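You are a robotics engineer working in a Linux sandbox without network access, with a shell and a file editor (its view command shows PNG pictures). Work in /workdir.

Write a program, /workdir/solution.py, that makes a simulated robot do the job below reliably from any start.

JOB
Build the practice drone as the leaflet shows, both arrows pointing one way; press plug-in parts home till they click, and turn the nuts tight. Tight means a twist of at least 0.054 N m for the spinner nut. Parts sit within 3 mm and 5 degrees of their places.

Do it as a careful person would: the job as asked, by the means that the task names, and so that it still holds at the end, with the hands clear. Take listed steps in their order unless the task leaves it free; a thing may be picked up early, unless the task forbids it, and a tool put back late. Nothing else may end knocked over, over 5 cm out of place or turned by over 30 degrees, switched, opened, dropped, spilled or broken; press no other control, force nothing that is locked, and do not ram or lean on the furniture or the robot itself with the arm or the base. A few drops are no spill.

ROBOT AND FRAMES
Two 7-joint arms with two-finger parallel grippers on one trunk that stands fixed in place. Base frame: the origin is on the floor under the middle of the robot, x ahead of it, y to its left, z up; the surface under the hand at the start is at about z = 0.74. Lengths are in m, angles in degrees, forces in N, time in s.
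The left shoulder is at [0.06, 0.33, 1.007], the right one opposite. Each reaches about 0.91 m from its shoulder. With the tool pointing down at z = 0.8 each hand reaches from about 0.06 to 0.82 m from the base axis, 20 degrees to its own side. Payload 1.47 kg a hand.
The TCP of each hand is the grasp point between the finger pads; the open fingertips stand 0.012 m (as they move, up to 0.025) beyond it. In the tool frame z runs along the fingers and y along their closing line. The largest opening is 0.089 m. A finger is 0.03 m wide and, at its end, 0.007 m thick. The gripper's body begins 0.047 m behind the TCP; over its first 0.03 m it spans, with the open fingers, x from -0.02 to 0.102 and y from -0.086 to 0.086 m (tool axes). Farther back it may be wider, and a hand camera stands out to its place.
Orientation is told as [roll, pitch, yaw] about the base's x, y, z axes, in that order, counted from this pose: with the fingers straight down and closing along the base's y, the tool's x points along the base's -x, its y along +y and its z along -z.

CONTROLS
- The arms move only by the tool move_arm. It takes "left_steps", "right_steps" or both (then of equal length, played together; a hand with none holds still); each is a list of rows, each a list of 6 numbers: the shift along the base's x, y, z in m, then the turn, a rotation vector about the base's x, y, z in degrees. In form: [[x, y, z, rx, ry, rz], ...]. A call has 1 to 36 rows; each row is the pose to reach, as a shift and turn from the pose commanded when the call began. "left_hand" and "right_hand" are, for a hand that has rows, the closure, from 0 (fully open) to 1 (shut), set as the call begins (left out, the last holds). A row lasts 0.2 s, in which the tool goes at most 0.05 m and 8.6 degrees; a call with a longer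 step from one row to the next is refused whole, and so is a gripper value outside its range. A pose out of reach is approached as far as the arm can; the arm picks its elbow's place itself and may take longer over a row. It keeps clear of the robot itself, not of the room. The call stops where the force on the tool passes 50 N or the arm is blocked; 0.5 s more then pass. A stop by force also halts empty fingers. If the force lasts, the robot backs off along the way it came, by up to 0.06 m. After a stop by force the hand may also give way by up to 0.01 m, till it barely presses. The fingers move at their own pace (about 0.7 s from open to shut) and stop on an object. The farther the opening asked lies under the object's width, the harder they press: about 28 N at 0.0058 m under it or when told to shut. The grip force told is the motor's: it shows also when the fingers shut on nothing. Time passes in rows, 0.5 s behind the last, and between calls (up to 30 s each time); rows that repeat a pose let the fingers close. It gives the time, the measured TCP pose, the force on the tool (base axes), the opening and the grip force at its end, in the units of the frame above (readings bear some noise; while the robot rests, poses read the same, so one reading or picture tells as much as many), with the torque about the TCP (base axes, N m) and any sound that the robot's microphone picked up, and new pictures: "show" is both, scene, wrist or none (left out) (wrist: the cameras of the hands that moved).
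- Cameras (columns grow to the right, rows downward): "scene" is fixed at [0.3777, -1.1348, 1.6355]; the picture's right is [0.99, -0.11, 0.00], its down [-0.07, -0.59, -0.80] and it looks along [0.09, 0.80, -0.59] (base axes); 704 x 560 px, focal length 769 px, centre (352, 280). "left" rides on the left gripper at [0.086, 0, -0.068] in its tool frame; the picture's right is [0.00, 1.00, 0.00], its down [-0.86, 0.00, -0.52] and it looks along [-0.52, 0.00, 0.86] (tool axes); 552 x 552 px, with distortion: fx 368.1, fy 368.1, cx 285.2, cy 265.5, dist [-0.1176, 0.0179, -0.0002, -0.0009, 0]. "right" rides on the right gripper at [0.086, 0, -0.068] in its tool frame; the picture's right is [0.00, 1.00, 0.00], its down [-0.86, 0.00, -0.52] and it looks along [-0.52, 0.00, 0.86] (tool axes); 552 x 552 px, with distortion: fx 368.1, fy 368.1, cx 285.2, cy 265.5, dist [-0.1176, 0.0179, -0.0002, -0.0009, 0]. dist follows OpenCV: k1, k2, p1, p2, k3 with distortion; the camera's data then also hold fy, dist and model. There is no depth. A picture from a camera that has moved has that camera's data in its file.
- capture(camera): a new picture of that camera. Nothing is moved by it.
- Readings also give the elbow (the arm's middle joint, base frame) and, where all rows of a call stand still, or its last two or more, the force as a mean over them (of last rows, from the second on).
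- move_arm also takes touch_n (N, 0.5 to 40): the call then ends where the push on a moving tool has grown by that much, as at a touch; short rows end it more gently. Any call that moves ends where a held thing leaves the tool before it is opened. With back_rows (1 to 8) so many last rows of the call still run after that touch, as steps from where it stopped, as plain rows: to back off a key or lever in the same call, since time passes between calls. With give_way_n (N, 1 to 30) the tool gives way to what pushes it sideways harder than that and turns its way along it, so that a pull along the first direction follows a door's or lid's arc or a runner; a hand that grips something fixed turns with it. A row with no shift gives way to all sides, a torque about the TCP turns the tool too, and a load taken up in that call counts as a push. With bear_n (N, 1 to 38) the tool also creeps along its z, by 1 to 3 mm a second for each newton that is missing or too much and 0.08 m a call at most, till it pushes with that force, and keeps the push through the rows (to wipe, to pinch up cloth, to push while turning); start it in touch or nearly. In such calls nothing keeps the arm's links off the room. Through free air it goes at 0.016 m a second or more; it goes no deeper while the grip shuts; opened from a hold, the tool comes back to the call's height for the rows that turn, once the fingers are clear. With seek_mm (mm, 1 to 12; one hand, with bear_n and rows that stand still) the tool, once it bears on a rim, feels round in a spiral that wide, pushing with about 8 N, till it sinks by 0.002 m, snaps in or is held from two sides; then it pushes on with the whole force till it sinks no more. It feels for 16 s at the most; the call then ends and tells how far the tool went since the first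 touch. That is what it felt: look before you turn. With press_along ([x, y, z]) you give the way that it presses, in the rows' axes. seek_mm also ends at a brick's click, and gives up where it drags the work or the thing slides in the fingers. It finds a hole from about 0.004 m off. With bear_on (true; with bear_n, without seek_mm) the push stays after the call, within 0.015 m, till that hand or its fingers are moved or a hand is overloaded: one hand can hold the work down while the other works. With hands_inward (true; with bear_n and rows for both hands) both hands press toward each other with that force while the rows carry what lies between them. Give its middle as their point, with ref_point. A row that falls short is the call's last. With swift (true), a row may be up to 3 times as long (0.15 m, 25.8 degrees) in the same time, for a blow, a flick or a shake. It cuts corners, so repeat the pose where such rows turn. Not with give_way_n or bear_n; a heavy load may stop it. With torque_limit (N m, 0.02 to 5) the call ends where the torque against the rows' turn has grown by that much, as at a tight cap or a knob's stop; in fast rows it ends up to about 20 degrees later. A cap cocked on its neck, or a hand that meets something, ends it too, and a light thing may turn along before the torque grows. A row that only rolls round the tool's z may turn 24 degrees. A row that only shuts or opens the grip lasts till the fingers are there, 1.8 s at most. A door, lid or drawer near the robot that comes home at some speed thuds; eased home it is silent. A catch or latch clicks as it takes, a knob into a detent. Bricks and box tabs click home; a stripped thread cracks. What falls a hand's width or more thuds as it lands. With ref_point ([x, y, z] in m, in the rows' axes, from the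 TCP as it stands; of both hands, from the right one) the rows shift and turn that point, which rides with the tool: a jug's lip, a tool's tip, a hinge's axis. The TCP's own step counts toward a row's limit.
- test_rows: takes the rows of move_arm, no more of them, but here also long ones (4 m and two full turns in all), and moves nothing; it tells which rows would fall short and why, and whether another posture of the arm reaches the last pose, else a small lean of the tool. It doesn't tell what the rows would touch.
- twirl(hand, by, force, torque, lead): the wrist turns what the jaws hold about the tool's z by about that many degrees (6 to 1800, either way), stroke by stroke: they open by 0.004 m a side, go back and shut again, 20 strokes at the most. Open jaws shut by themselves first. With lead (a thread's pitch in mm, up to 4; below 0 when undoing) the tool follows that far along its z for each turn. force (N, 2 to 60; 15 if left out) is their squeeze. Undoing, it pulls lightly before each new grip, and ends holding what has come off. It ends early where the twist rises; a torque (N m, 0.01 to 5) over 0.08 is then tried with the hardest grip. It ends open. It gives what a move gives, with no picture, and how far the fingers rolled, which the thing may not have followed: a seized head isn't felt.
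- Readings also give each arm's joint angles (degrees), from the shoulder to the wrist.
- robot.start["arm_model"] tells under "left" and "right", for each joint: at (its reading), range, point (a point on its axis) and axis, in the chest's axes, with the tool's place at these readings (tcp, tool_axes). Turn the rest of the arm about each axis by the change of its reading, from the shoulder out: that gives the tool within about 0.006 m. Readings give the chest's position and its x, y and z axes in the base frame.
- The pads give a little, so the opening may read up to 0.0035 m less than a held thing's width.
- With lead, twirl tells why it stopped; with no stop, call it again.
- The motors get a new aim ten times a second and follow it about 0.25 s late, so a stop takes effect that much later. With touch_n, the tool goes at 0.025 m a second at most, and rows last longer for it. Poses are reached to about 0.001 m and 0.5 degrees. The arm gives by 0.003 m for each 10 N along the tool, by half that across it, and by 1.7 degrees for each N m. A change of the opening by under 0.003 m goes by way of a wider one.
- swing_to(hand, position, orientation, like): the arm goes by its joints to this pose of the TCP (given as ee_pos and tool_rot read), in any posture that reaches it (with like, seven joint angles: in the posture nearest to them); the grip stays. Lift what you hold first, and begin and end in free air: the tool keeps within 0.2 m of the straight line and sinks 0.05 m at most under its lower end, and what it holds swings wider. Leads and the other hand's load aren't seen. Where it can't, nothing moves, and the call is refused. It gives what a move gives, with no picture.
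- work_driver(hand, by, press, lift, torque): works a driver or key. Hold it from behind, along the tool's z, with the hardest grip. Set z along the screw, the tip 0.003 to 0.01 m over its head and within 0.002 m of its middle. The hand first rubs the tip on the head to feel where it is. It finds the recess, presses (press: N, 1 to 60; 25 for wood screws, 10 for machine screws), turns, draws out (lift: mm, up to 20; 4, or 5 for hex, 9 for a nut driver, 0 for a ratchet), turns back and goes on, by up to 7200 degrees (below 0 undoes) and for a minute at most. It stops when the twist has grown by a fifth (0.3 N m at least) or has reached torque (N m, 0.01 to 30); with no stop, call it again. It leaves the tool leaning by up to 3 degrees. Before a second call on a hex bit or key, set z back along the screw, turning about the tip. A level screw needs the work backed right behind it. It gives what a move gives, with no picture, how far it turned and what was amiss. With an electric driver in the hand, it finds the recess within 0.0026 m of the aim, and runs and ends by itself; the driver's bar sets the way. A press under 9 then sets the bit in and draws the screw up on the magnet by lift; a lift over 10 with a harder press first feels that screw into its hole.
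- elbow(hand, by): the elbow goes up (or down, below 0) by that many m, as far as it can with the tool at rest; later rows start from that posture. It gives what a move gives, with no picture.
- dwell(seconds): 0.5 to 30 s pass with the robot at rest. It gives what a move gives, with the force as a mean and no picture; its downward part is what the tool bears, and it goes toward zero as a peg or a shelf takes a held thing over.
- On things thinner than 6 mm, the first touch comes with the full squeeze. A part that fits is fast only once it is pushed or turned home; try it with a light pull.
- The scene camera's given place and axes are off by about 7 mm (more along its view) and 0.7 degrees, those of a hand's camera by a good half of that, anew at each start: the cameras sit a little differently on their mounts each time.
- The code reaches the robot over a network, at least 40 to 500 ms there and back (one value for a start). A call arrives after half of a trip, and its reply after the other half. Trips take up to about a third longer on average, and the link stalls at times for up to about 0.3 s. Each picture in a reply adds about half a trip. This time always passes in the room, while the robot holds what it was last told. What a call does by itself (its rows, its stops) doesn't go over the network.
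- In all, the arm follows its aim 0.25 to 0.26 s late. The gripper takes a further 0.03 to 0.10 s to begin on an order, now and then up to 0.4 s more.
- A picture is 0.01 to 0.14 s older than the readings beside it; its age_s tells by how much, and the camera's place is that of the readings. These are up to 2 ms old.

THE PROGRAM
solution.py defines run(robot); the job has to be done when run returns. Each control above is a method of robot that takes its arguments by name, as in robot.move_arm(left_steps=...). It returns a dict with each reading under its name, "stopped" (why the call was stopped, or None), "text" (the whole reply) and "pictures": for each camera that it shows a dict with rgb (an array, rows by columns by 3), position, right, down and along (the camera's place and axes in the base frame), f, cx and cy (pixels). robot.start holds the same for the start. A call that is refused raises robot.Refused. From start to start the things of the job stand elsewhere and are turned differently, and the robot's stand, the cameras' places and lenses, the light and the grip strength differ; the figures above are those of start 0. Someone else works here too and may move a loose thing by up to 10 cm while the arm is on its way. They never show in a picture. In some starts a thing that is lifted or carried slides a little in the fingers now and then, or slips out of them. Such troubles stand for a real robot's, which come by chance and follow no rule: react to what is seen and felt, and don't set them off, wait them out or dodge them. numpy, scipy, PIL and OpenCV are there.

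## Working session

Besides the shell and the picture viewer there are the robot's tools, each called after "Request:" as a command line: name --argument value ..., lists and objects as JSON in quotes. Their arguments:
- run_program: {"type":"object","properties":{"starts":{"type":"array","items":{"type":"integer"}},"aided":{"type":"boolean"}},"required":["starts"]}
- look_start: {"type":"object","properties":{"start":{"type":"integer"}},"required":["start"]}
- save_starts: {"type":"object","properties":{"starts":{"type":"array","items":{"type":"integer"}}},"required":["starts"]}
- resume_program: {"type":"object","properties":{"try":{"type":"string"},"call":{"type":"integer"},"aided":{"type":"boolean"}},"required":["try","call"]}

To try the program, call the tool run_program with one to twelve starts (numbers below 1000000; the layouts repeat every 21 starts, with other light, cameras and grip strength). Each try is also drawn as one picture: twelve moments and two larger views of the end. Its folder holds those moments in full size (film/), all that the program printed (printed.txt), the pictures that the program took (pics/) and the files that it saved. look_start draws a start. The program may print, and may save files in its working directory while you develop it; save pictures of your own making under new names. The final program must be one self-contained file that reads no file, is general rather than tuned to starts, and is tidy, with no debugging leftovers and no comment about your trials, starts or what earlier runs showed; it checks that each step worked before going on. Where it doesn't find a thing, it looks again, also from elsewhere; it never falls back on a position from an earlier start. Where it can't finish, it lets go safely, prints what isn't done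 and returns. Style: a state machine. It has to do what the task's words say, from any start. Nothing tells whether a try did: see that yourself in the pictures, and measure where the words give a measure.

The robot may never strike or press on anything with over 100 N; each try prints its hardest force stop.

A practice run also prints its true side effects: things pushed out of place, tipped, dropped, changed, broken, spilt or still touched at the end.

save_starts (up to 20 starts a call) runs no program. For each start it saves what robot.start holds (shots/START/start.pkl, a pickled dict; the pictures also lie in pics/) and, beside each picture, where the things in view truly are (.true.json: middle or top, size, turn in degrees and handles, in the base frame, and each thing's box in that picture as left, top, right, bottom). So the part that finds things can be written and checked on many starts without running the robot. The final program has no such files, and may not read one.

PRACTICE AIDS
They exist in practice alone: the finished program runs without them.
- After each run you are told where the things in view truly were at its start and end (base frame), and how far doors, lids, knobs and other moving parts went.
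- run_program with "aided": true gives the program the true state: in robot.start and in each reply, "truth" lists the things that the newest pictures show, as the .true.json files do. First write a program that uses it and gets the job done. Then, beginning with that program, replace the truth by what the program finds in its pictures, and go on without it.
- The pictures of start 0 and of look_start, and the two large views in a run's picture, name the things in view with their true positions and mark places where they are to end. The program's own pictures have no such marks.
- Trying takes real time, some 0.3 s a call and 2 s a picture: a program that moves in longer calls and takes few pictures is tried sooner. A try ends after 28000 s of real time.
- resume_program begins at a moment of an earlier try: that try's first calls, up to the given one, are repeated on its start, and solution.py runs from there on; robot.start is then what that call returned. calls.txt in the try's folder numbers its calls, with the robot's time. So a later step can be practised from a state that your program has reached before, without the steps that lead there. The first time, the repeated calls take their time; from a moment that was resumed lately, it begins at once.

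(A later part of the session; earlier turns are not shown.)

Request:
run_program --starts '[25,26,27,31,34,35,39,40]' --aided true

```text
start 25: the program ran to its end; ended at 2152 s after 671 calls; force stops 1, the hardest at 50 N; side effects: none; picture: runs/023_start25/film.png
truly, at the start (base frame, m): practice drone frame middle [0.63, 0.041, 0.761], turned 84.0 degrees; black propeller middle [0.704, 0.459, 0.761], turned 0.0 degrees; orange propeller middle [0.705, 0.351, 0.761], turned 0.0 degrees; black propeller middle [0.704, 0.405, 0.761], turned 0.0 degrees; orange propeller middle [0.705, 0.297, 0.761], turned 0.0 degrees; red motor middle [0.403, 0.089, 0.763], turned -168.0 degrees; green motor middle [0.645, 0.595, 0.763], turned 75.0 degrees; blue motor middle [0.404, 0.214, 0.763], turned 115.0 degrees; yellow motor middle [0.585, 0.215, 0.763], turned -145.0 degrees; spinner nut middle [0.359, -0.258, 0.751], turned 167.0 degrees; spinner nut middle [0.438, -0.127, 0.751], turned -98.0 degrees; spinner nut middle [0.576, -0.146, 0.751], turned 170.0 degrees; spinner nut middle [0.697, -0.331, 0.751], turned -62.0 degrees; flight controller middle [0.439, -0.254, 0.757], turned -150.0 degrees; white canopy middle [0.66, -0.152, 0.753], turned 99.0 degrees; flight battery middle [0.704, -0.234, 0.752], turned 66.0 degrees
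truly, at the end (base frame, m): practice drone frame middle [0.542, 0.074, 0.761], turned 75.0 degrees; black propeller middle [0.673, 0.147, 0.805], turned -103.0 degrees; orange propeller middle [0.469, 0.204, 0.805], turned -104.0 degrees; black propeller middle [0.411, 0.0, 0.805], turned -104.0 degrees; orange propeller middle [0.616, -0.057, 0.805], turned -108.0 degrees; red motor middle [0.412, 0.0, 0.794], turned -165.0 degrees; green motor middle [0.469, 0.204, 0.794], turned 17.0 degrees; blue motor middle [0.673, 0.148, 0.794], turned 137.0 degrees; spinner nut middle [0.469, 0.204, 0.821], turned -61.0 degrees; spinner nut middle [0.673, 0.148, 0.821], turned -152.0 degrees; white canopy middle [0.497, 0.086, 0.783], turned 74.0 degrees; flight battery middle [0.571, 0.066, 0.783], turned 75.0 degrees; antenna mast middle [0.625, 0.051, 0.802], turned -96.0 degrees; motor holder middle [0.425, 0.385, 0.748], turned -90.0 degrees
The drone is built.
done 16/16 sim 2151.7 real 2847

start 26: the program ran to its end; ended at 2557 s after 810 calls; force stops 0; side effects: none; picture: runs/023_start26/film.png
truly, at the start (base frame, m): practice drone frame middle [0.6, 0.149, 0.761], turned -171.0 degrees; black propeller middle [0.627, 0.497, 0.761], turned 2.0 degrees; orange propeller middle [0.631, 0.389, 0.761], turned 2.0 degrees; black propeller middle [0.629, 0.443, 0.761], turned 2.0 degrees; orange propeller middle [0.633, 0.336, 0.761], turned 2.0 degrees; red motor middle [0.532, 0.569, 0.763], turned -11.0 degrees; green motor middle [0.545, 0.631, 0.763], turned -123.0 degrees; blue motor middle [0.413, 0.176, 0.763], turned -8.0 degrees; yellow motor middle [0.508, 0.446, 0.763], turned 180.0 degrees; spinner nut middle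 [0.652, -0.286, 0.751], turned 110.0 degrees; spinner nut middle [0.416, -0.019, 0.751], turned -16.0 degrees; spinner nut middle [0.423, -0.36, 0.751], turned -21.0 degrees; spinner nut middle [0.478, -0.193, 0.759], turned 163.0 degrees; flight controller middle [0.393, 0.055, 0.749], turned -103.0 degrees; white canopy middle [0.659, -0.121, 0.753], turned 135.0 degrees; flight battery middle [0.603, -0.352, 0.752], turned -123.0 degrees
truly, at the end (base frame, m): practice drone frame middle [0.51, 0.132, 0.761], turned 179.0 degrees; black propeller middle [0.407, 0.24, 0.805], turned -3.0 degrees; orange propeller middle [0.619, 0.236, 0.805], turned 1.0 degrees; black propeller middle [0.614, 0.024, 0.805], turned 4.0 degrees; orange propeller middle [0.402, 0.028, 0.805], turned -2.0 degrees; red motor middle [0.614, 0.024, 0.794], turned -61.0 degrees; green motor middle [0.402, 0.028, 0.794], turned -179.0 degrees; blue motor middle [0.406, 0.24, 0.794], turned 1.0 degrees; yellow motor middle [0.618, 0.236, 0.794], turned -178.0 degrees; spinner nut middle [0.402, 0.028, 0.821], turned 155.0 degrees; spinner nut middle [0.406, 0.24, 0.821], turned 11.0 degrees; spinner nut middle [0.614, 0.024, 0.821], turned 10.0 degrees; spinner nut middle [0.618, 0.236, 0.821], turned 152.0 degrees; white canopy middle [0.509, 0.085, 0.783], turned 179.0 degrees; flight battery middle [0.511, 0.162, 0.782], turned 178.0 degrees; antenna mast middle [0.512, 0.218, 0.802], turned -66.0 degrees
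Trying again: the flight controller has moved
Trying again: the flight controller has moved
The drone is built.
done 16/16 sim 2556.4 real 3166

start 27: the program ran to its end; ended at 1958 s after 661 calls; force stops 0; side effects: none; picture: runs/023_start27/film.png
truly, at the start (base frame, m): practice drone frame middle [0.526, -0.034, 0.761], turned -6.0 degrees; black propeller middle [0.568, 0.39, 0.761], turned 7.0 degrees; orange propeller middle [0.58, 0.282, 0.761], turned 7.0 degrees; black propeller middle [0.574, 0.336, 0.761], turned 7.0 degrees; orange propeller middle [0.587, 0.229, 0.761], turned 7.0 degrees; red motor middle [0.38, 0.254, 0.763], turned -7.0 degrees; green motor middle [0.398, 0.142, 0.763], turned 28.0 degrees; blue motor middle [0.436, 0.451, 0.763], turned 174.0 degrees; yellow motor middle [0.662, 0.131, 0.763], turned 4.0 degrees; spinner nut middle [0.63, -0.431, 0.751], turned -53.0 degrees; spinner nut middle [0.584, -0.217, 0.751], turned -119.0 degrees; spinner nut middle [0.787, -0.37, 0.751], turned 111.0 degrees; spinner nut middle [0.432, -0.195, 0.751], turned -118.0 degrees; flight controller middle [0.368, -0.301, 0.749], turned 106.0 degrees; white canopy middle [0.599, -0.561, 0.753], turned 14.0 degrees; flight battery middle [0.701, -0.111, 0.752], turned 2.0 degrees
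truly, at the end (base frame, m): practice drone frame middle [0.523, -0.027, 0.761], turned -7.0 degrees; black propeller middle [0.614, -0.146, 0.805], turned -9.0 degrees; orange propeller middle [0.404, -0.119, 0.805], turned -4.0 degrees; yellow motor middle [0.404, -0.119, 0.794], turned -65.0 degrees; spinner nut middle [0.404, -0.119, 0.821], turned 150.0 degrees; spinner nut middle [0.432, 0.091, 0.821], turned -78.0 degrees; white canopy middle [0.529, 0.019, 0.783], turned 173.0 degrees; flight battery middle [0.519, -0.057, 0.783], turned -8.0 degrees; antenna mast middle [0.512, -0.113, 0.802], turned -172.0 degrees; small parts holder middle [0.456, -0.385, 0.75], turned -90.0 degrees
The drone is built.
done 16/16 sim 1957.9 real 2881

start 31: the program ran to its end; ended at 2207 s after 747 calls; force stops 0; side effects: none; picture: runs/023_start31/film.png
truly, at the start (base frame, m): practice drone frame middle [0.584, 0.188, 0.761], turned 76.0 degrees; black propeller middle [0.651, 0.547, 0.761], turned -16.0 degrees; orange propeller middle [0.622, 0.443, 0.761], turned -16.0 degrees; black propeller middle [0.636, 0.495, 0.761], turned -16.0 degrees; orange propeller middle [0.607, 0.391, 0.761], turned -16.0 degrees; red motor middle [0.352, 0.49, 0.754], turned -87.0 degrees; green motor middle [0.385, 0.634, 0.763], turned 114.0 degrees; blue motor middle [0.497, 0.651, 0.763], turned 67.0 degrees; yellow motor middle [0.384, 0.549, 0.771], turned -161.0 degrees; spinner nut middle [0.573, -0.275, 0.751], turned -12.0 degrees; spinner nut middle [0.361, -0.17, 0.751], turned 154.0 degrees; spinner nut middle [0.64, -0.083, 0.751], turned -91.0 degrees; spinner nut middle [0.605, -0.146, 0.751], turned -131.0 degrees; flight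 controller middle [0.499, -0.023, 0.749], turned 72.0 degrees; white canopy middle [0.578, -0.054, 0.753], turned 96.0 degrees; flight battery middle [0.716, -0.006, 0.752], turned 99.0 degrees
truly, at the end (base frame, m): practice drone frame middle [0.58, 0.187, 0.761], turned 77.0 degrees; black propeller middle [0.707, 0.267, 0.805], turned 73.0 degrees; orange propeller middle [0.501, 0.314, 0.805], turned 79.0 degrees; black propeller middle [0.453, 0.108, 0.805], turned -99.0 degrees; orange propeller middle [0.66, 0.06, 0.805], turned -104.0 degrees; red motor middle [0.453, 0.108, 0.794], turned -42.0 degrees; green motor middle [0.501, 0.314, 0.794], turned 139.0 degrees; blue motor middle [0.707, 0.267, 0.794], turned 78.0 degrees; yellow motor middle [0.66, 0.06, 0.794], turned 138.0 degrees; spinner nut middle [0.66, 0.06, 0.821], turned 32.0 degrees; spinner nut middle [0.453, 0.108, 0.821], turned -157.0 degrees; spinner nut middle [0.501, 0.314, 0.821], turned -38.0 degrees; spinner nut middle [0.707, 0.267, 0.821], turned -99.0 degrees; white canopy middle [0.534, 0.198, 0.783], turned 77.0 degrees; flight battery middle [0.609, 0.181, 0.783], turned 76.0 degrees; antenna mast middle [0.664, 0.168, 0.802], turned 129.0 degrees
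Trying again: the battery has moved
Trying again: the battery has moved
Trying again: stopped in row 12 (right hand): the held thing left the tool; the commanded pose is now the measured one
Trying again: the battery has moved
Trying again: stopped in row 2 (left hand): the held thing left the tool; the commanded pose is now the measured one
The drone is built.
done 16/16 sim 2206.5 real 3038

start 34: the program ran to its end; ended at 2825 s after 1166 calls; force stops 0; side effects: none; picture: runs/023_start34/film.png
truly, at the start (base frame, m): practice drone frame middle [0.542, 0.01, 0.761], turned -147.0 degrees; black propeller middle [0.747, 0.423, 0.761], turned -24.0 degrees; orange propeller middle [0.704, 0.324, 0.761], turned -24.0 degrees; black propeller middle [0.725, 0.374, 0.761], turned -24.0 degrees; orange propeller middle [0.682, 0.275, 0.761], turned -24.0 degrees; red motor middle [0.54, 0.233, 0.763], turned -173.0 degrees; green motor middle [0.542, 0.312, 0.763], turned -124.0 degrees; blue motor middle [0.418, 0.375, 0.763], turned 18.0 degrees; yellow motor middle [0.535, 0.547, 0.763], turned 85.0 degrees; spinner nut middle [0.815, -0.195, 0.751], turned 99.0 degrees; spinner nut middle [0.706, -0.353, 0.751], turned -7.0 degrees; spinner nut middle [0.592, -0.46, 0.751], turned 141.0 degrees; spinner nut middle [0.526, -0.469, 0.751], turned -171.0 degrees; flight controller middle [0.774, -0.145, 0.749], turned -56.0 degrees; white canopy middle [0.606, -0.315, 0.753], turned 151.0 degrees; flight battery middle [0.706, -0.229, 0.752], turned -87.0 degrees
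truly, at the end (base frame, m): practice drone frame middle [0.527, 0.07, 0.761], turned -168.0 degrees; black propeller middle [0.401, 0.15, 0.805], turned 16.0 degrees; orange propeller middle [0.607, 0.195, 0.805], turned 13.0 degrees; black propeller middle [0.653, -0.011, 0.805], turned 9.0 degrees; orange propeller middle [0.446, -0.057, 0.805], turned 11.0 degrees; red motor middle [0.653, -0.011, 0.794], turned -166.0 degrees; green motor middle [0.446, -0.057, 0.794], turned -168.0 degrees; blue motor middle [0.4, 0.15, 0.794], turned 15.0 degrees; yellow motor middle [0.607, 0.196, 0.794], turned 72.0 degrees; spinner nut middle [0.4, 0.15, 0.821], turned 61.0 degrees; spinner nut middle [0.653, -0.011, 0.821], turned -176.0 degrees; spinner nut middle [0.446, -0.057, 0.821], turned -119.0 degrees; white canopy middle [0.537, 0.024, 0.783], turned 12.0 degrees; flight battery middle [0.52, 0.099, 0.782], turned 12.0 degrees; antenna mast middle [0.508, 0.154, 0.802], turned 63.0 degrees; motor holder middle [0.475, 0.385, 0.748], turned -90.0 degrees
Trying again: stopped in row 10 (right hand): the held thing left the tool; the commanded pose is now the measured one
Trying again: the spinner nut is not in sight
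Trying again: the spinner nut is not in sight
Trying again: the spinner nut is not in sight
Trying again: the spinner nut is not in sight
Trying again: the spinner nut is not in sight
Trying again: the spinner nut is not in sight
Trying again: the spinner nut is not in sight
Trying again: the spinner nut is not in sight
Trying again: the spinner nut is not in sight
Trying again: the spinner nut is not in sight
Trying again: the spinner nut is not in sight
Stopped: the spinner nut is not in sight. Not done: spinner nut on the yellow arm.
done 15/16 sim 2824.7 real 3628

start 35: the program ran to its end; ended at 2250 s after 778 calls; force stops 0; side effects: none; picture: runs/023_start35/film.png
truly, at the start (base frame, m): practice drone frame middle [0.49, 0.014, 0.761], turned 90.0 degrees; black propeller middle [0.608, 0.401, 0.761], turned 10.0 degrees; orange propeller middle [0.627, 0.294, 0.761], turned 10.0 degrees; black propeller middle [0.618, 0.348, 0.761], turned 10.0 degrees; orange propeller middle [0.637, 0.241, 0.761], turned 10.0 degrees; red motor middle [0.497, 0.338, 0.763], turned -172.0 degrees; green motor middle [0.429, 0.185, 0.763], turned -56.0 degrees; blue motor middle [0.525, 0.185, 0.763], turned -77.0 degrees; yellow motor middle [0.621, 0.49, 0.763], turned 11.0 degrees; spinner nut middle [0.414, -0.172, 0.751], turned -156.0 degrees; spinner nut middle [0.546, -0.48, 0.748], turned 120.0 degrees; spinner nut middle [0.681, -0.09, 0.751], turned 70.0 degrees; spinner nut middle [0.629, -0.417, 0.751], turned -20.0 degrees; flight controller middle [0.477, -0.152, 0.749], turned 136.0 degrees; white canopy middle [0.654, -0.297, 0.753], turned -177.0 degrees; flight battery middle [0.788, -0.304, 0.752], turned -119.0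 degrees
truly, at the end (base frame, m): practice drone frame middle [0.49, 0.015, 0.761], turned 90.0 degrees; black propeller middle [0.596, 0.12, 0.805], turned -95.0 degrees; orange propeller middle [0.384, 0.121, 0.805], turned -90.0 degrees; black propeller middle [0.384, -0.09, 0.805], turned -96.0 degrees; orange propeller middle [0.595, -0.092, 0.805], turned -91.0 degrees; red motor middle [0.383, -0.091, 0.794], turned 151.0 degrees; green motor middle [0.385, 0.121, 0.794], turned -90.0 degrees; blue motor middle [0.597, 0.12, 0.794], turned -89.0 degrees; yellow motor middle [0.595, -0.092, 0.794], turned -28.0 degrees; spinner nut middle [0.597, 0.12, 0.821], turned -126.0 degrees; spinner nut middle [0.383, -0.091, 0.821], turned 0.0 degrees; spinner nut middle [0.385, 0.121, 0.821], turned 73.0 degrees; spinner nut middle [0.595, -0.092, 0.821], turned 23.0 degrees; white canopy middle [0.443, 0.015, 0.783], turned 90.0 degrees; flight battery middle [0.52, 0.014, 0.783], turned -91.0 degrees; antenna mast middle [0.576, 0.014, 0.802], turned -45.0 degrees
Trying again: the arm fell short
Trying again: the arm fell short
Trying again: the arm fell short
Trying again: the arm fell short
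Trying again: the arm fell short
Trying again: the arm fell short
The drone is built.
done 16/16 sim 2249.6 real 3080

start 39: the program ran to its end; ended at 2112 s after 695 calls; force stops 0; side effects: none; picture: runs/023_start39/film.png
truly, at the start (base frame, m): practice drone frame middle [0.629, 0.135, 0.761], turned 89.0 degrees; black propeller middle [0.698, 0.468, 0.761], turned 22.0 degrees; orange propeller middle [0.738, 0.368, 0.761], turned 22.0 degrees; black propeller middle [0.718, 0.418, 0.761], turned 22.0 degrees; orange propeller middle [0.759, 0.318, 0.761], turned 22.0 degrees; red motor middle [0.503, 0.465, 0.763], turned -147.0 degrees; green motor middle [0.421, 0.549, 0.763], turned 38.0 degrees; blue motor middle [0.45, 0.163, 0.763], turned 152.0 degrees; yellow motor middle [0.508, 0.307, 0.763], turned 41.0 degrees; spinner nut middle [0.624, -0.342, 0.751], turned -30.0 degrees; spinner nut middle [0.436, -0.287, 0.759], turned -88.0 degrees; spinner nut middle [0.54, -0.116, 0.751], turned 148.0 degrees; spinner nut middle [0.509, -0.036, 0.751], turned 135.0 degrees; flight controller middle [0.523, -0.409, 0.749], turned -146.0 degrees; white canopy middle [0.694, -0.319, 0.753], turned 59.0 degrees; flight battery middle [0.406, -0.458, 0.752], turned 152.0 degrees
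truly, at the end (base frame, m): practice drone frame middle [0.539, 0.065, 0.761], turned 70.0 degrees; black propeller middle [0.674, 0.129, 0.805], turned 71.0 degrees; orange propeller middle [0.475, 0.201, 0.805], turned 75.0 degrees; black propeller middle [0.403, 0.002, 0.805], turned -119.0 degrees; orange propeller middle [0.602, -0.071, 0.805], turned -110.0 degrees; red motor middle [0.403, 0.002, 0.794], turned 132.0 degrees; green motor middle [0.475, 0.201, 0.794], turned 12.0 degrees; blue motor middle [0.674, 0.129, 0.794], turned 130.0 degrees; yellow motor middle [0.602, -0.071, 0.794], turned 12.0 degrees; spinner nut middle [0.602, -0.071, 0.821], turned -5.0 degrees; spinner nut middle [0.403, 0.002, 0.821], turned -59.0 degrees; spinner nut middle [0.674, 0.129, 0.821], turned -159.0 degrees; spinner nut middle [0.475, 0.201, 0.821], turned 164.0 degrees; white canopy middle [0.494, 0.081, 0.783], turned 71.0 degrees; flight battery middle [0.567, 0.055, 0.782], turned 70.0 degrees; antenna mast middle [0.619, 0.036, 0.802], turned -171.0 degrees
The drone is built.
done 16/16 sim 2111.8 real 2838

start 40: the program ran to its end; ended at 2185 s after 682 calls; force stops 0; side effects: none; picture: runs/023_start40/film.png
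truly, at the start (base frame, m): practice drone frame middle [0.534, -0.073, 0.761], turned -43.0 degrees; black propeller middle [0.582, 0.328, 0.761], turned -9.0 degrees; orange propeller middle [0.566, 0.222, 0.761], turned -9.0 degrees; black propeller middle [0.574, 0.275, 0.761], turned -9.0 degrees; orange propeller middle [0.557, 0.168, 0.761], turned -9.0 degrees; red motor middle [0.466, 0.483, 0.763], turned -120.0 degrees; green motor middle [0.643, 0.466, 0.763], turned 117.0 degrees; blue motor middle [0.377, 0.139, 0.763], turned -159.0 degrees; yellow motor middle [0.761, 0.103, 0.763], turned -3.0 degrees; spinner nut middle [0.461, -0.54, 0.751], turned -161.0 degrees; spinner nut middle [0.35, -0.345, 0.751], turned 92.0 degrees; spinner nut middle [0.506, -0.384, 0.759], turned -60.0 degrees; spinner nut middle [0.437, -0.388, 0.759], turned -162.0 degrees; flight controller middle [0.433, -0.338, 0.757], turned 32.0 degrees; white canopy middle [0.537, -0.587, 0.753], turned -110.0 degrees; flight battery middle [0.696, -0.333, 0.752], turned 159.0 degrees
truly, at the end (base frame, m): practice drone frame middle [0.532, -0.072, 0.761], turned -43.0 degrees; black propeller middle [0.527, 0.077, 0.805], turned -40.0 degrees; orange propeller middle [0.749, -0.076, 0.753], turned -69.0 degrees; black propeller middle [0.537, -0.222, 0.805], turned -46.0 degrees; orange propeller middle [0.382, -0.077, 0.805], turned -44.0 degrees; red motor middle [0.527, 0.077, 0.794], turned -160.0 degrees; green motor middle [0.739, -0.08, 0.754], turned 111.0 degrees; blue motor middle [0.537, -0.222, 0.794], turned 137.0 degrees; yellow motor middle [0.382, -0.077, 0.794], turned -43.0 degrees; spinner nut middle [0.537, -0.222, 0.821], turned -115.0 degrees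; spinner nut middle [0.527, 0.077, 0.821], turned 143.0 degrees; spinner nut middle [0.763, -0.071, 0.754], turned 112.0 degrees; spinner nut middle [0.382, -0.077, 0.821], turned -42.0 degrees; white canopy middle [0.564, -0.038, 0.783], turned -43.0 degrees; flight battery middle [0.511, -0.094, 0.782], turned 138.0 degrees; antenna mast middle [0.473, -0.135, 0.802], turned -154.0 degrees
Trying again: stopped in row 17 (right hand): the held thing left the tool; the commanded pose is now the measured one
Stopped: not all parts have stayed in their places. Not done: green motor on the green arm, orange propeller on the green arm, spinner nut on the green arm.
done 16/16 sim 2184.7 real 2822
```

```bash
cd /workdir; ls; ls runs | tail -12; wc -l src/*.py; cat src/60_job.py
```

```text
__pycache__
dev
pics
runs
shots
solution.py
src
start0
tmp
021_start21
021_start33
022_start40
022_start41
023_start25
023_start26
023_start27
023_start31
023_start34
023_start35
023_start39
023_start40
  101 src/00_head.py
   94 src/10_solids.py
  113 src/15_parts.py
  212 src/20_vision.py
  208 src/25_find.py
  115 src/30_space.py
  231 src/40_arm.py
  195 src/50_plan.py
  563 src/60_job.py
 1832 total
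# ---------------------------------------------------------------- the job

SURVEY = [(0.42, 0.60, 0.34, 0, 31), (0.70, 0.52, 0.42, 0, 31), (0.72, 0.31, 0.42, 0, 31), (0.46, 0.45, 0.34, 0, 31),
          (0.47, 0.29, 0.34, 0, 31), (0.42, 0.11, 0.34, 0, 45), (0.70, 0.10, 0.42, 0, 31),
          (0.58, 0.18, 0.42, -90, -5), (0.58, 0.45, 0.42, -90, -5)]  # x, y, distance, heading, lean, for the left hand
KINDS = [CONTROLLER, BATTERY, *MOTORS.values(), ORANGE_PROPELLER, BLACK_PROPELLER, MAST, CANOPY, NUT]  # the plainest first
HOVER = 32 * MM
MOST_SETBACKS = MOST_RELAYS = 12  # in one step of the leaflet


class GiveUp(Exception):
    """The job can't be finished."""


class Job:
    """The state machine. Each state is a method that returns the next one."""

    def __init__(self, robot):
        self.sounds = []
        self.arms = [Arm(robot, hand, self.sounds) for hand in HANDS]
        self.arm = self.arms[1]
        self.frame = self.ground = None
        self.todo, self.done, self.loose = list(LEAFLET), [], []
        self.part = self.plan = self.view = None
        self.errand = "fit"  # or "aside": what is to happen to self.part
        self.keep_clear = []  # what a part that is put aside has to stay away from
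        self.cleared = []  # the parts that were to be put aside, once for each try
        self.direct = False  # whether the plan ends at the seat
        self.held = None  # the pose of the part in the tool's frame
        self.seated = False  # whether the part has been left in its seat
        self.latches = {}  # for each plug-in place: whether its catch was last heard to take
        self.setbacks = self.relays = 0

    def run(self):
        state = self.survey
        try:
            while state:
                try:
                    state = state()
                except (Setback, ValueError, IndexError, cv2.error) as setback:  # the latter: pictures that make no sense
                    self.setbacks += 1
                    if self.setbacks > MOST_SETBACKS:
                        raise GiveUp(setback) from setback
                    print(f"Trying again: {setback}")
                    state = self.recover
        except GiveUp as reason:
            self.abandon(reason)

    # ---- what is where

    @property
    def seat(self):
        return self.frame @ self.todo[0].seat

    def drone(self, steps, frame=None):
        frame = self.frame if frame is None else frame
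        return [Part(FRAME, frame)] + [Part(step.kind, frame @ step.seat) for step in steps]

    def finished(self, frame):
        """The space that the whole drone will take."""
        sweeps = [Seen(SWEEP, frame @ step.seat) for step in LEAFLET if step.kind in PROPELLERS.values()]
        return self.drone(LEAFLET, frame) + sweeps

    def things(self, without=None):
        return self.drone(self.done) + [part for part in self.loose if part is not without]

    def room(self, without=None):
        return Room(self.ground, self.things(without))

    def latched(self):
        """Whether the catch at this step's place holds, by the last sound heard there."""
        where = self.todo[0].arm or self.todo[0].kind
        if self.sounds:
            self.latches[where] = self.sounds[-1] != "pop"
            self.sounds.clear()
        return self.latches.get(where, False)

    def use(self, arm):
        """Only one arm is over the table at a time."""
        if arm is not self.arm:
            self.arm.park()
            self.arm = arm

    def tour(self, offset=0):
        views = []
        for arm in sorted(self.arms, key=lambda arm: arm is self.arm):
            self.use(arm)
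            arm.climb()
            arm.stay(opening=OPEN)
            for x, y, distance, heading, lean in SURVEY:
                arm.swing(aimed_at(np.array([x, (y + offset) * arm.side, TABLE]), distance, heading * arm.side, lean))
                views.append(arm.look())
        return views

    def look_at(self, target, distance, arm=None):
        self.use(arm or min(self.arms, key=lambda arm: arm.distance(target) - 0.1 * (arm is self.arm)))
        room, views = self.room(), []
        for pose in viewpoints(self.arm, target, distance, room, self.things(self.part))[::-1]:
            with contextlib.suppress(FellShort):
                self.arm.travel(pose, room, opening=OPEN)
            views.append(self.arm.look())
        if not views:
            raise Setback("there is no place to look from")
        return views

    def track_frame(self, views, others=()):
        """Corrects the frame's pose by these views; tells whether they show it where it was."""
        hiding = [*self.things(self.part)[1:], *others]
        found = fit(views, FRAME.solids, self.frame, ON_TABLE * [[1], [1], [0.01]], hiding, (14, 7, 3, 2))
        if found.score > 0.55:
            self.frame = found.pose
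            self.done = [self.as_spun(step, views) if step.kind in PROPELLERS.values() else step for step in self.done]
        return found.score > 0.55

    def as_spun(self, step, views):
        """The step, with its propeller turned as the views show it."""
        poses = [step.seat @ turn(Z * yaw) for yaw in range(0, 180, 3)]
        blades = np.array([(x, y, 4.6) for x in np.r_[-70:-29:5, 30:71:5] for y in (-5, 0, 5)]) * MM
        points = spread(self.frame @ poses, blades)
        votes = sum(levelled(view, evidence(view, step.kind.colour, self.drone([])), points).sum(axis=1) for view in views)
        return step._replace(seat=poses[votes.argmax()]) if votes.max() > max(votes[0], 0) + 20 else step

    def relocate_frame(self):
        views = self.look_at(place(self.frame), 0.36)
        if not self.track_frame(views):
            self.frame = next((pose for pose in map(find_frame, self.wider(views)) if pose is not None), self.frame)
            if not self.track_frame(self.look_at(place(self.frame), 0.36)):
                raise Setback("the frame is not where it was")

    def wider(self, views):
        yield views
        yield self.tour(0.02 * (self.setbacks % 3 - 1))

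    # ---- states: getting ready

    def survey(self):
        views = self.tour(-0.02 * self.setbacks)
        for arm in self.arms:
            arm.lens.balance([view for view in views if view.lens is arm.lens])
        frame = find_frame(views)
        if frame is None:
            raise Setback("the frame is not in sight")
        ground = Ground(views, [Part(FRAME, frame)])
        room = Room(ground, [])
        for arm in sorted(self.arms, key=lambda arm: arm is not self.arm):
            self.use(arm)
            for heading, height in (-110, 0.21), (-60, 0.13), (0, 0.21), (60, 0.13), (110, 0.21):
                pose = tool_pose(place(frame) + Z * height, arm.azimuth(place(frame)) + heading)
                while arm.distance(place(pose)) > 0.4 and (arm.strain(pose)[0] == np.inf or room.intrusion(pose, OPEN)[0] > -0.04):
                    pose = shift(0.02 * unit((arm.shoulder - place(pose)) * [1, 1, 0])) @ pose
                arm.swing(pose)
                views.append(arm.look())
        found = calibrate(views, frame)
        if found.score < 0.6:
            raise Setback("the pictures of the frame don't agree")
        self.frame, self.loose = found.pose, []
        for kind in KINDS:
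            count = sum(step.kind is kind for step in LEAFLET)
            self.loose += [Part(kind, found.pose) for found in find(kind, views, self.things(), *ground.area, count)[:count]]
        self.ground = Ground(views, self.things())
        return self.choose

    def choose(self):
        """Decides what to handle next: the frame, a part that is in the way, or the next part of the leaflet."""
        self.part, self.seated = None, False
        if not self.todo:
            return self.final_check
        kind = self.todo[0].kind
        spare = 8 * MM if any(step.arm for step in self.done) else 0
        motors_due = self.todo[0].arm and overreach(self.arms, self.frame).min(axis=1).max() > spare
        if motors_due or min(arm.distance(place(self.seat)) for arm in self.arms) > UPRIGHT_REACH + 0.01:
            return self.slide_frame
        self.keep_clear = self.finished(self.frame)
        if self.todo[0].arm:
            self.part = next(filter(self.would_be_hemmed_in, self.loose), None)
        self.errand = "aside" if self.part else "fit"
        if self.part:
            self.cleared.append(self.part)
        else:
            self.part = self.handiest(kind)
        return self.inspect if self.part else self.search

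    def would_be_hemmed_in(self, part):
        """Whether the next step (for a nut: any later one) would leave little room to pick this part up."""
        step = self.todo[0]
        if part.kind is step.kind or length(part.middle - place(self.seat)) > 0.2 or self.cleared.count(part) > 1:
            return False
        coming = self.finished(self.frame) if part.kind is NUT else self.drone([step])
        return not handy(self.arms, part, Room(self.ground, self.things(part) + coming))

    def handiest(self, kind):
        """Of the loose parts of this kind, the one that leaves the best pairing with the seats; after setbacks, another."""
        parts = [part for part in self.loose if part.kind is kind]
        sides = [(self.frame @ step.seat)[1, 3] for step in self.todo if step.kind is kind]
        parts.sort(key=lambda part: part.pose[1, 3])
        return parts[(sorted(sides).index(sides[0]) + self.setbacks // 4) % len(parts)] if parts else None

    def slide_frame(self):
        """Draws the frame closer, over the table, till all its sockets are in reach."""
        goal, blocking = plan_slide(self.arms, self.frame, self.ground, self.loose)
        if blocking:
            step = step_between(self.frame, goal)
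            self.keep_clear = self.finished(goal) + [Part(FRAME, nudged(self.frame, step * k / 8)) for k in range(8)]
            self.part, self.errand = blocking[0], "aside"
            return self.inspect
        self.relocate_frame()
        options = []
        for arm, grip in itertools.product(self.arms, frame_grips()):
            cost = grip.cost
            for frame in self.frame, goal:
                room = Room(self.ground, self.drone([step for step in self.done if step.kind is not BATTERY], frame)[1:] + self.loose)
                cost += awkwardness(arm, frame @ grip.pose, grip.width, room, TABLE)[0]
            options.append(Plan(cost, arm, grip, goal))
        cost, arm, grip, _ = min(options, key=lambda plan: plan.cost)
        if cost == np.inf:
            raise Setback("the frame can't be gripped")
        self.use(arm)
        arm.travel(raised(self.frame @ grip.pose, CLEAR), self.room(), opening=grip.width + SLACK)
        if not self.track_frame([arm.look()]):
            raise Setback("the frame has moved")
        self.take_hold(self.frame @ grip.pose, grip.width)
        arm.move(goal @ grip.pose, fast=6 * MM)
        self.frame = goal
        self.let_go(grip.width)
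        self.relocate_frame()
        return self.choose

    # ---- states: picking a part up

    def search(self):
        """Looks for the part round its last place, then over the whole table."""
        kind = self.part.kind if self.part else self.todo[0].kind
        near = self.look_at(self.part.middle, 0.36) if self.part else []
        if self.part:
            self.loose.remove(self.part)
        for views in filter(None, self.wider(near)):
            self.track_frame(views)
            finds = [found for found in find(kind, views, self.things(), *self.ground.area) if found.score > 0.55]
            if finds:
                self.part = Part(kind, finds[0].pose)
                self.loose.append(self.part)
                return self.choose
        self.part = None
        raise Setback(f"the {kind.name} is not in sight")

    def future_room(self):
        """The room without the part at hand, and with all that it has to keep clear of."""
        return Room(self.ground, self.things(self.part) + self.keep_clear)

    def make_plan(self):
        part, room, future = self.part, self.room(self.part), self.future_room()
        fitting = self.errand == "fit"

        def useful(moved):
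            return plan_fitting(self.arms, moved, self.seat, room) if fitting else handy(self.arms, moved, future)

        self.plan = fitting and useful(part)
        self.direct = bool(self.plan)
        if not self.direct:
            holds = {arm: holds_on(arm, part, room, 180) for arm in self.arms}
            takers = [arm for arm in self.arms if fitting and arm.distance(place(self.seat)) < UPRIGHT_REACH + 0.02]
            for arms in filter(None, (takers, self.arms)):
                self.plan = self.plan or plan_relay(part, holds, arms, room, future.clearance(), useful)
        return self.plan

    def inspect(self):
        """Measures the part from close by and plans its move."""
        part, plan = self.part, self.make_plan()
        views = self.look_at(part.middle, 0.17 + part.kind.radius / 2, plan.arm if plan else None)
        if length(part.middle - place(self.frame)) < 0.22:
            self.track_frame(views)
        finds = find(part.kind, views, self.things(part), part.middle, 0.04 + part.kind.radius)
        if not finds or finds[0].score < 0.55:
            return self.search
        before, part.pose = part.middle, finds[0].pose
        if length(part.middle - before) > 0.03:
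            raise Setback(f"the {part.kind.name} has moved")
        if not self.make_plan():
            raise Setback(f"there is no way to move the {part.kind.name}")
        return self.grasp

    def grasp(self):
        part, (_, arm, grip, _) = self.part, self.plan
        others = self.things(part)
        self.use(arm)
        tool = part.pose @ grip.pose
        above = apply(part.pose, part.kind.points)[:, 2].max() - apply(tool, gripper_points(round(grip.width / MM))[0])[:, 2].min()
        arm.travel(raised(tool, above + 0.015), self.room(), opening=grip.width + SLACK)
        found = fit([arm.look()], part.solids, part.pose, ON_TABLE * [[1], [1], [0.01]], others, (6, 3, 2))
        if found.score < 0.4 or length(place(found.pose) - place(part.pose)) > 4 * MM:
            raise Setback(f"the {part.kind.name} has moved")
        self.take_hold(tool, grip.width)
        view = arm.look()
        pose = view.tool @ inverse(grip.pose)
        found = fit([view], part.solids, raised(pose, part.pose[2, 3] - pose[2, 3]), ON_TABLE * [[1], [1], [0.1]], others, (8, 4, 2))
        self.held = inverse(view.tool) @ found.pose
        arm.rise(HOVER)
        return self.carry

    def take_hold(self, tool, width):
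        arm = self.arm
        arm.move(raised(tool, arm.aim[2, 3] - tool[2, 3]))
        if arm.creep(tool, 5, pace=3 * MM):
            if arm.pose[2, 3] > tool[2, 3] + 2 * MM:
                self.ground.rough |= relief([Seen(fingers(round(arm.opening / MM))[:2], tool)]) > 0
                raise Setback("the fingers met something")
            arm.move(tool)
        self.close_on(width)

    def close_on(self, width):
        self.arm.stay(4, opening=0)
        if not -4.5 * MM < self.arm.opening - width < 3 * MM:
            raise Setback("the fingers did not close on the part")

    def let_go(self, width):
        self.held = None
        self.arm.stay(3, opening=width + SLACK * 0.7)
        self.arm.rise(CLEAR)

    # ---- states: putting it in its place

    def track_held(self):
        """Takes a picture, and notes it if the part has shifted in the fingers."""
        view = self.arm.look()
        if self.arm.opening < self.plan.grip.width - 5 * MM:
            raise Setback(f"the {self.part.kind.name} has slipped out")
        pose, across = view.tool @ self.held, view.tool[:3, 1]
        sink, slide, pivot = np.r_[Z * 5 * MM, 0, 0, 0], np.r_[np.cross(across, Z) * MM, 0, 0, 0], np.r_[0, 0, 0, across * 3]
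        best = fit([view], self.part.solids, pose, ON_TABLE * 0.001, reaches=(2,))
        for freedom in [sink], [sink, slide, pivot]:
            moved = fit([view], self.part.solids, pose, np.array(freedom), reaches=(24, 12, 6, 3, 2))
            best = moved if moved.score > max(best.score + 0.25, 0.6) else best
        self.held = inverse(view.tool) @ best.pose
        self.part.pose = view.tool @ self.held
        return view

    def tool_for(self, pose):
        """The aim that brings the held part to that pose."""
        kind = self.part.kind
        if not kind.period:
            pose = pose @ turn(Z * bearing((inverse(pose) @ self.part.pose)[:3, 0]))
        return pose @ inverse(self.held)

    def carry(self):
        arm, goal = self.arm, self.plan.goal
        self.track_held()
        arm.travel(raised(goal, HOVER) @ self.plan.grip.pose, self.room(self.part), apply(self.held, self.part.kind.points), fast=20 * MM)
        return self.line_up if self.direct else self.set_down

    def set_down(self):
        arm, part = self.arm, self.part
        self.track_held()
        tool = self.tool_for(self.plan.goal)
        if not arm.creep(raised(tool, 6 * MM), 2.5, pace=4 * MM):
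            arm.creep(raised(tool, -0.5 * MM), 2.5, pace=MM)
        if arm.pose[2, 3] > tool[2, 3] + 12 * MM:
            self.ground.top &= relief([Part(part.kind, self.plan.goal)]) == 0
            raise Setback("the spot is not free")
        part.pose = part.kind.set_on(self.plan.goal, TABLE)
        self.let_go(self.plan.grip.width)
        self.relays += 1
        if self.relays > MOST_RELAYS:
            raise GiveUp(f"the {part.kind.name} can't be brought to its place")
        return self.choose

    def line_up(self):
        """Brings the part right over its seat, as the camera sees both."""
        on_frame = inverse(self.frame) @ self.plan.goal
        for _ in range(3):
            if not self.track_frame([self.track_held()], [self.part]):
                raise Setback("the frame is not where it was")
            self.plan = self.plan._replace(goal=self.frame @ on_frame)
            tool = raised(self.tool_for(self.plan.goal), HOVER)
            error = step_between(self.arm.aim, tool)
            if length(error[:3]) < 3 * MM and length(error[3:]) < 3:
                break
            self.arm.move(tool, fast=8 * MM)
        grip = self.plan.grip
        shifted = length(place(self.held @ grip.pose)) > 3 * MM
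        if shifted and self.room(self.part).intrusion(raised(tool, -HOVER), grip.width)[0] > 2 * MM:
            raise Setback(f"the {self.part.kind.name} has shifted in the fingers")
        return self.set_nut if self.part.kind is NUT else self.insert

    def insert(self):
        """Lowers the part into its seat; a plug-in part is pressed till it clicks."""
        arm, kind = self.arm, self.part.kind
        tool = self.tool_for(self.plan.goal)
        clicks = kind not in PROPELLERS.values()

        def home():
            return self.latched() if clicks else arm.pose[2, 3] < tool[2, 3] + 2 * MM

        arm.move(raised(tool, 21 * MM), fast=4 * MM)
        arm.creep(raised(tool, -3 * MM if clicks else -0.5 * MM), 7 if clicks else 3)
        if not home():
            arm.press(12, seek_mm=3)
        if not home():
            arm.press(12, [np.r_[0, 0, 0, Z * 6 * np.sin(k * np.pi / 16)] for k in range(33)])
        if not home():
            arm.rise(HOVER)
            raise Setback(f"the {kind.name} did not go home")
        self.held, self.seated = None, True
        arm.move(arm.pose)
        self.let_go(self.plan.grip.width)
        return self.check

    def set_nut(self):
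        """Lowers the nut till the tip of the shaft is well inside it."""
        arm, tool = self.arm, self.tool_for(self.plan.goal)

        def perched():
            return arm.pose[2, 3] > tool[2, 3] + 5.5 * MM

        arm.move(raised(tool, 14 * MM), fast=4 * MM)
        arm.creep(raised(tool, 3 * MM), 3, pace=MM)
        for width in 2, 3:
            if perched():
                arm.press(8, seek_mm=width)
        if perched():
            arm.rise(HOVER)
            raise Setback("the nut did not go onto its shaft")
        self.held, self.seated = None, True
        return self.tighten

    def return_to_nut(self):
        """Takes hold of the nut that was left on its shaft."""
        _, arm, grip, goal = self.plan
        self.use(arm)
        arm.travel(raised(moved_to(goal, place(self.seat)) @ grip.pose, CLEAR), self.room(), opening=grip.width + SLACK)
        self.track_frame([arm.look()])
        self.seated = False
        self.take_hold(raised(moved_to(goal, place(self.seat)) @ grip.pose, 3 * MM), grip.width)
        self.seated = True
        return self.tighten

    def straddle_nut(self):
        """Opens the fingers round the nut and sets them upright, just over the propeller."""
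        arm = self.arm
        arm.stay(3, opening=NUT.widths[0] + 8 * MM)
        height = (self.seat @ self.plan.grip.pose)[2, 3] + 2 * MM
        arm.move(tool_pose([*arm.aim[:2, 3], height], bearing(arm.aim[:3, 0])))

    def tighten(self):
        """Turns the nut to the torque, with a light squeeze while the thread catches. An early stop is tried twice."""
        turned, stops = 0, 0
        for _ in range(10):
            rolled, tight = self.arm.twirl(900, squeeze=12 if turned < 500 and not stops else 20)
            turned, stops = turned + rolled, stops + 1 if tight else 0
            if self.arm.opening < NUT.widths[0] - 5 * MM:
                self.seated = False
                raise Setback("the nut has left its shaft")
            self.straddle_nut()
            if stops > 1 or tight and turned > 1500:
                return self.press_motor
        raise Setback("the nut does not get tight")

    def press_motor(self):
        """The nut may have drawn the motor out of its catch: turns it back into line, and presses it home beside the nut."""
        arm = self.arm
        self.close_on(NUT.widths[0])
        if not self.latched():
            arm.move(nudged(arm.aim, np.r_[0, 0, 0, Z * (3.5, 2, 5)[self.setbacks % 3]]))
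        arm.stay(3, opening=NUT.widths[0] + 4 * MM)
        arm.press(10)
        if not self.latched():
            arm.press(16)
        arm.rise(CLEAR)
        if not self.latched():
            raise Setback("the motor did not click home again")
        return self.check

    def seen_at_seat(self, step, views):
        """Whether the views show the step's part in its place."""
        if not self.track_frame(views, self.drone([step])[1:]):
            return False
        step = next((other for other in self.done if title(other) == title(step)), step)
        seat = self.frame @ step.seat
        others = self.drone([other for other in self.done if other is not step])
        freedom = np.diag([0.2 * MM, 0.2 * MM, 5 * MM, 0, 0, 5])[[0, 1, 2, 5]]
        found = fit(views, step.kind.solids, seat, freedom, others, (8, 4, 2))
        return found.score > 0.45 and length(place(found.pose) - place(seat)) < 2.5 * MM

    def seen_closely(self, step):
        self.relocate_frame()
        return self.seen_at_seat(step, self.look_at(apply(self.frame @ step.seat, step.kind.middle), 0.2))

    def check(self):
        """Makes sure by sight and sound that the step is done."""
        step, views = self.todo[0], [self.arm.look()]
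        self.part.pose = self.seat
        if step.kind in PROPELLERS.values():
            step = self.as_spun(step, views)
        fast = self.latched() or step.kind in PROPELLERS.values()
        if not fast or not (self.seen_at_seat(step, views) or self.seen_closely(step)):
            self.seated = step.kind is NUT
            raise Setback(f"the {step.kind.name} is not in its place")
        self.loose.remove(self.part)
        self.todo, self.done = self.todo[1:], self.done + [step]
        self.setbacks = self.relays = 0
        print(f"Fitted: {title(step)}")
        return self.choose

    # ---- states: setbacks and the end

    def recover(self):
        """Frees the hand, putting down what it still holds, and starts the step again."""
        arm = self.arm
        if self.ground is None:
            return self.survey
        arm.stay()
        if self.held is not None and arm.opening > self.plan.grip.width - 5 * MM:
            self.put_back()
        else:
            if self.held is not None:
                self.part.pose = self.part.kind.set_on(arm.pose @ self.held, TABLE)
            self.let_go(min(arm.opening, OPEN - SLACK))
        arm.park()
        self.relocate_frame()
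        if self.seated:
            self.part.pose = self.seat
            return self.return_to_nut if self.part.kind is NUT else self.check
        return self.choose

    def put_back(self):
        """Stands what the hand holds on a free spot."""
        arm, part = self.arm, self.part
        part.pose = arm.pose @ self.held
        holds = {arm: [self.plan.grip._replace(pose=inverse(self.held))]}
        plan = plan_relay(part, holds, [arm], self.room(part), self.future_room().clearance(), bool)
        if not plan:
            raise GiveUp(f"there is no place to put the {part.kind.name} down")
        self.plan = plan
        self.carry()
        self.set_down()

    def final_check(self):
        """Looks whether all parts have stayed in their places; the canopy hides the controller."""
        views = self.look_at(place(self.frame), 0.36)
        self.todo = [step for step in self.done
                     if step.kind is not CONTROLLER and not self.seen_at_seat(step, views) and not self.seen_closely(step)]
        if self.todo:
            raise GiveUp("not all parts have stayed in their places")
        self.arm.park()
        print("The drone is built.")

    def abandon(self, reason):
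        """Lowers what the hand still holds till it rests on something, lets go and leaves."""
        print(f"Stopped: {reason}. Not done: {', '.join(map(title, self.todo)) or 'the last check'}.")
        arm = self.arm
        with contextlib.suppress(Setback):
            if self.held is not None:
                arm.creep(raised(arm.aim, TABLE - self.part.kind.bottom(arm.aim @ self.held)), 2.5, pace=4 * MM)
            self.let_go(min(arm.opening, OPEN - SLACK))
            arm.park()


def title(step):
    return step.kind.name + (f" on the {step.arm} arm" if step.arm else "")


def run(robot):
    Job(robot).run()
```

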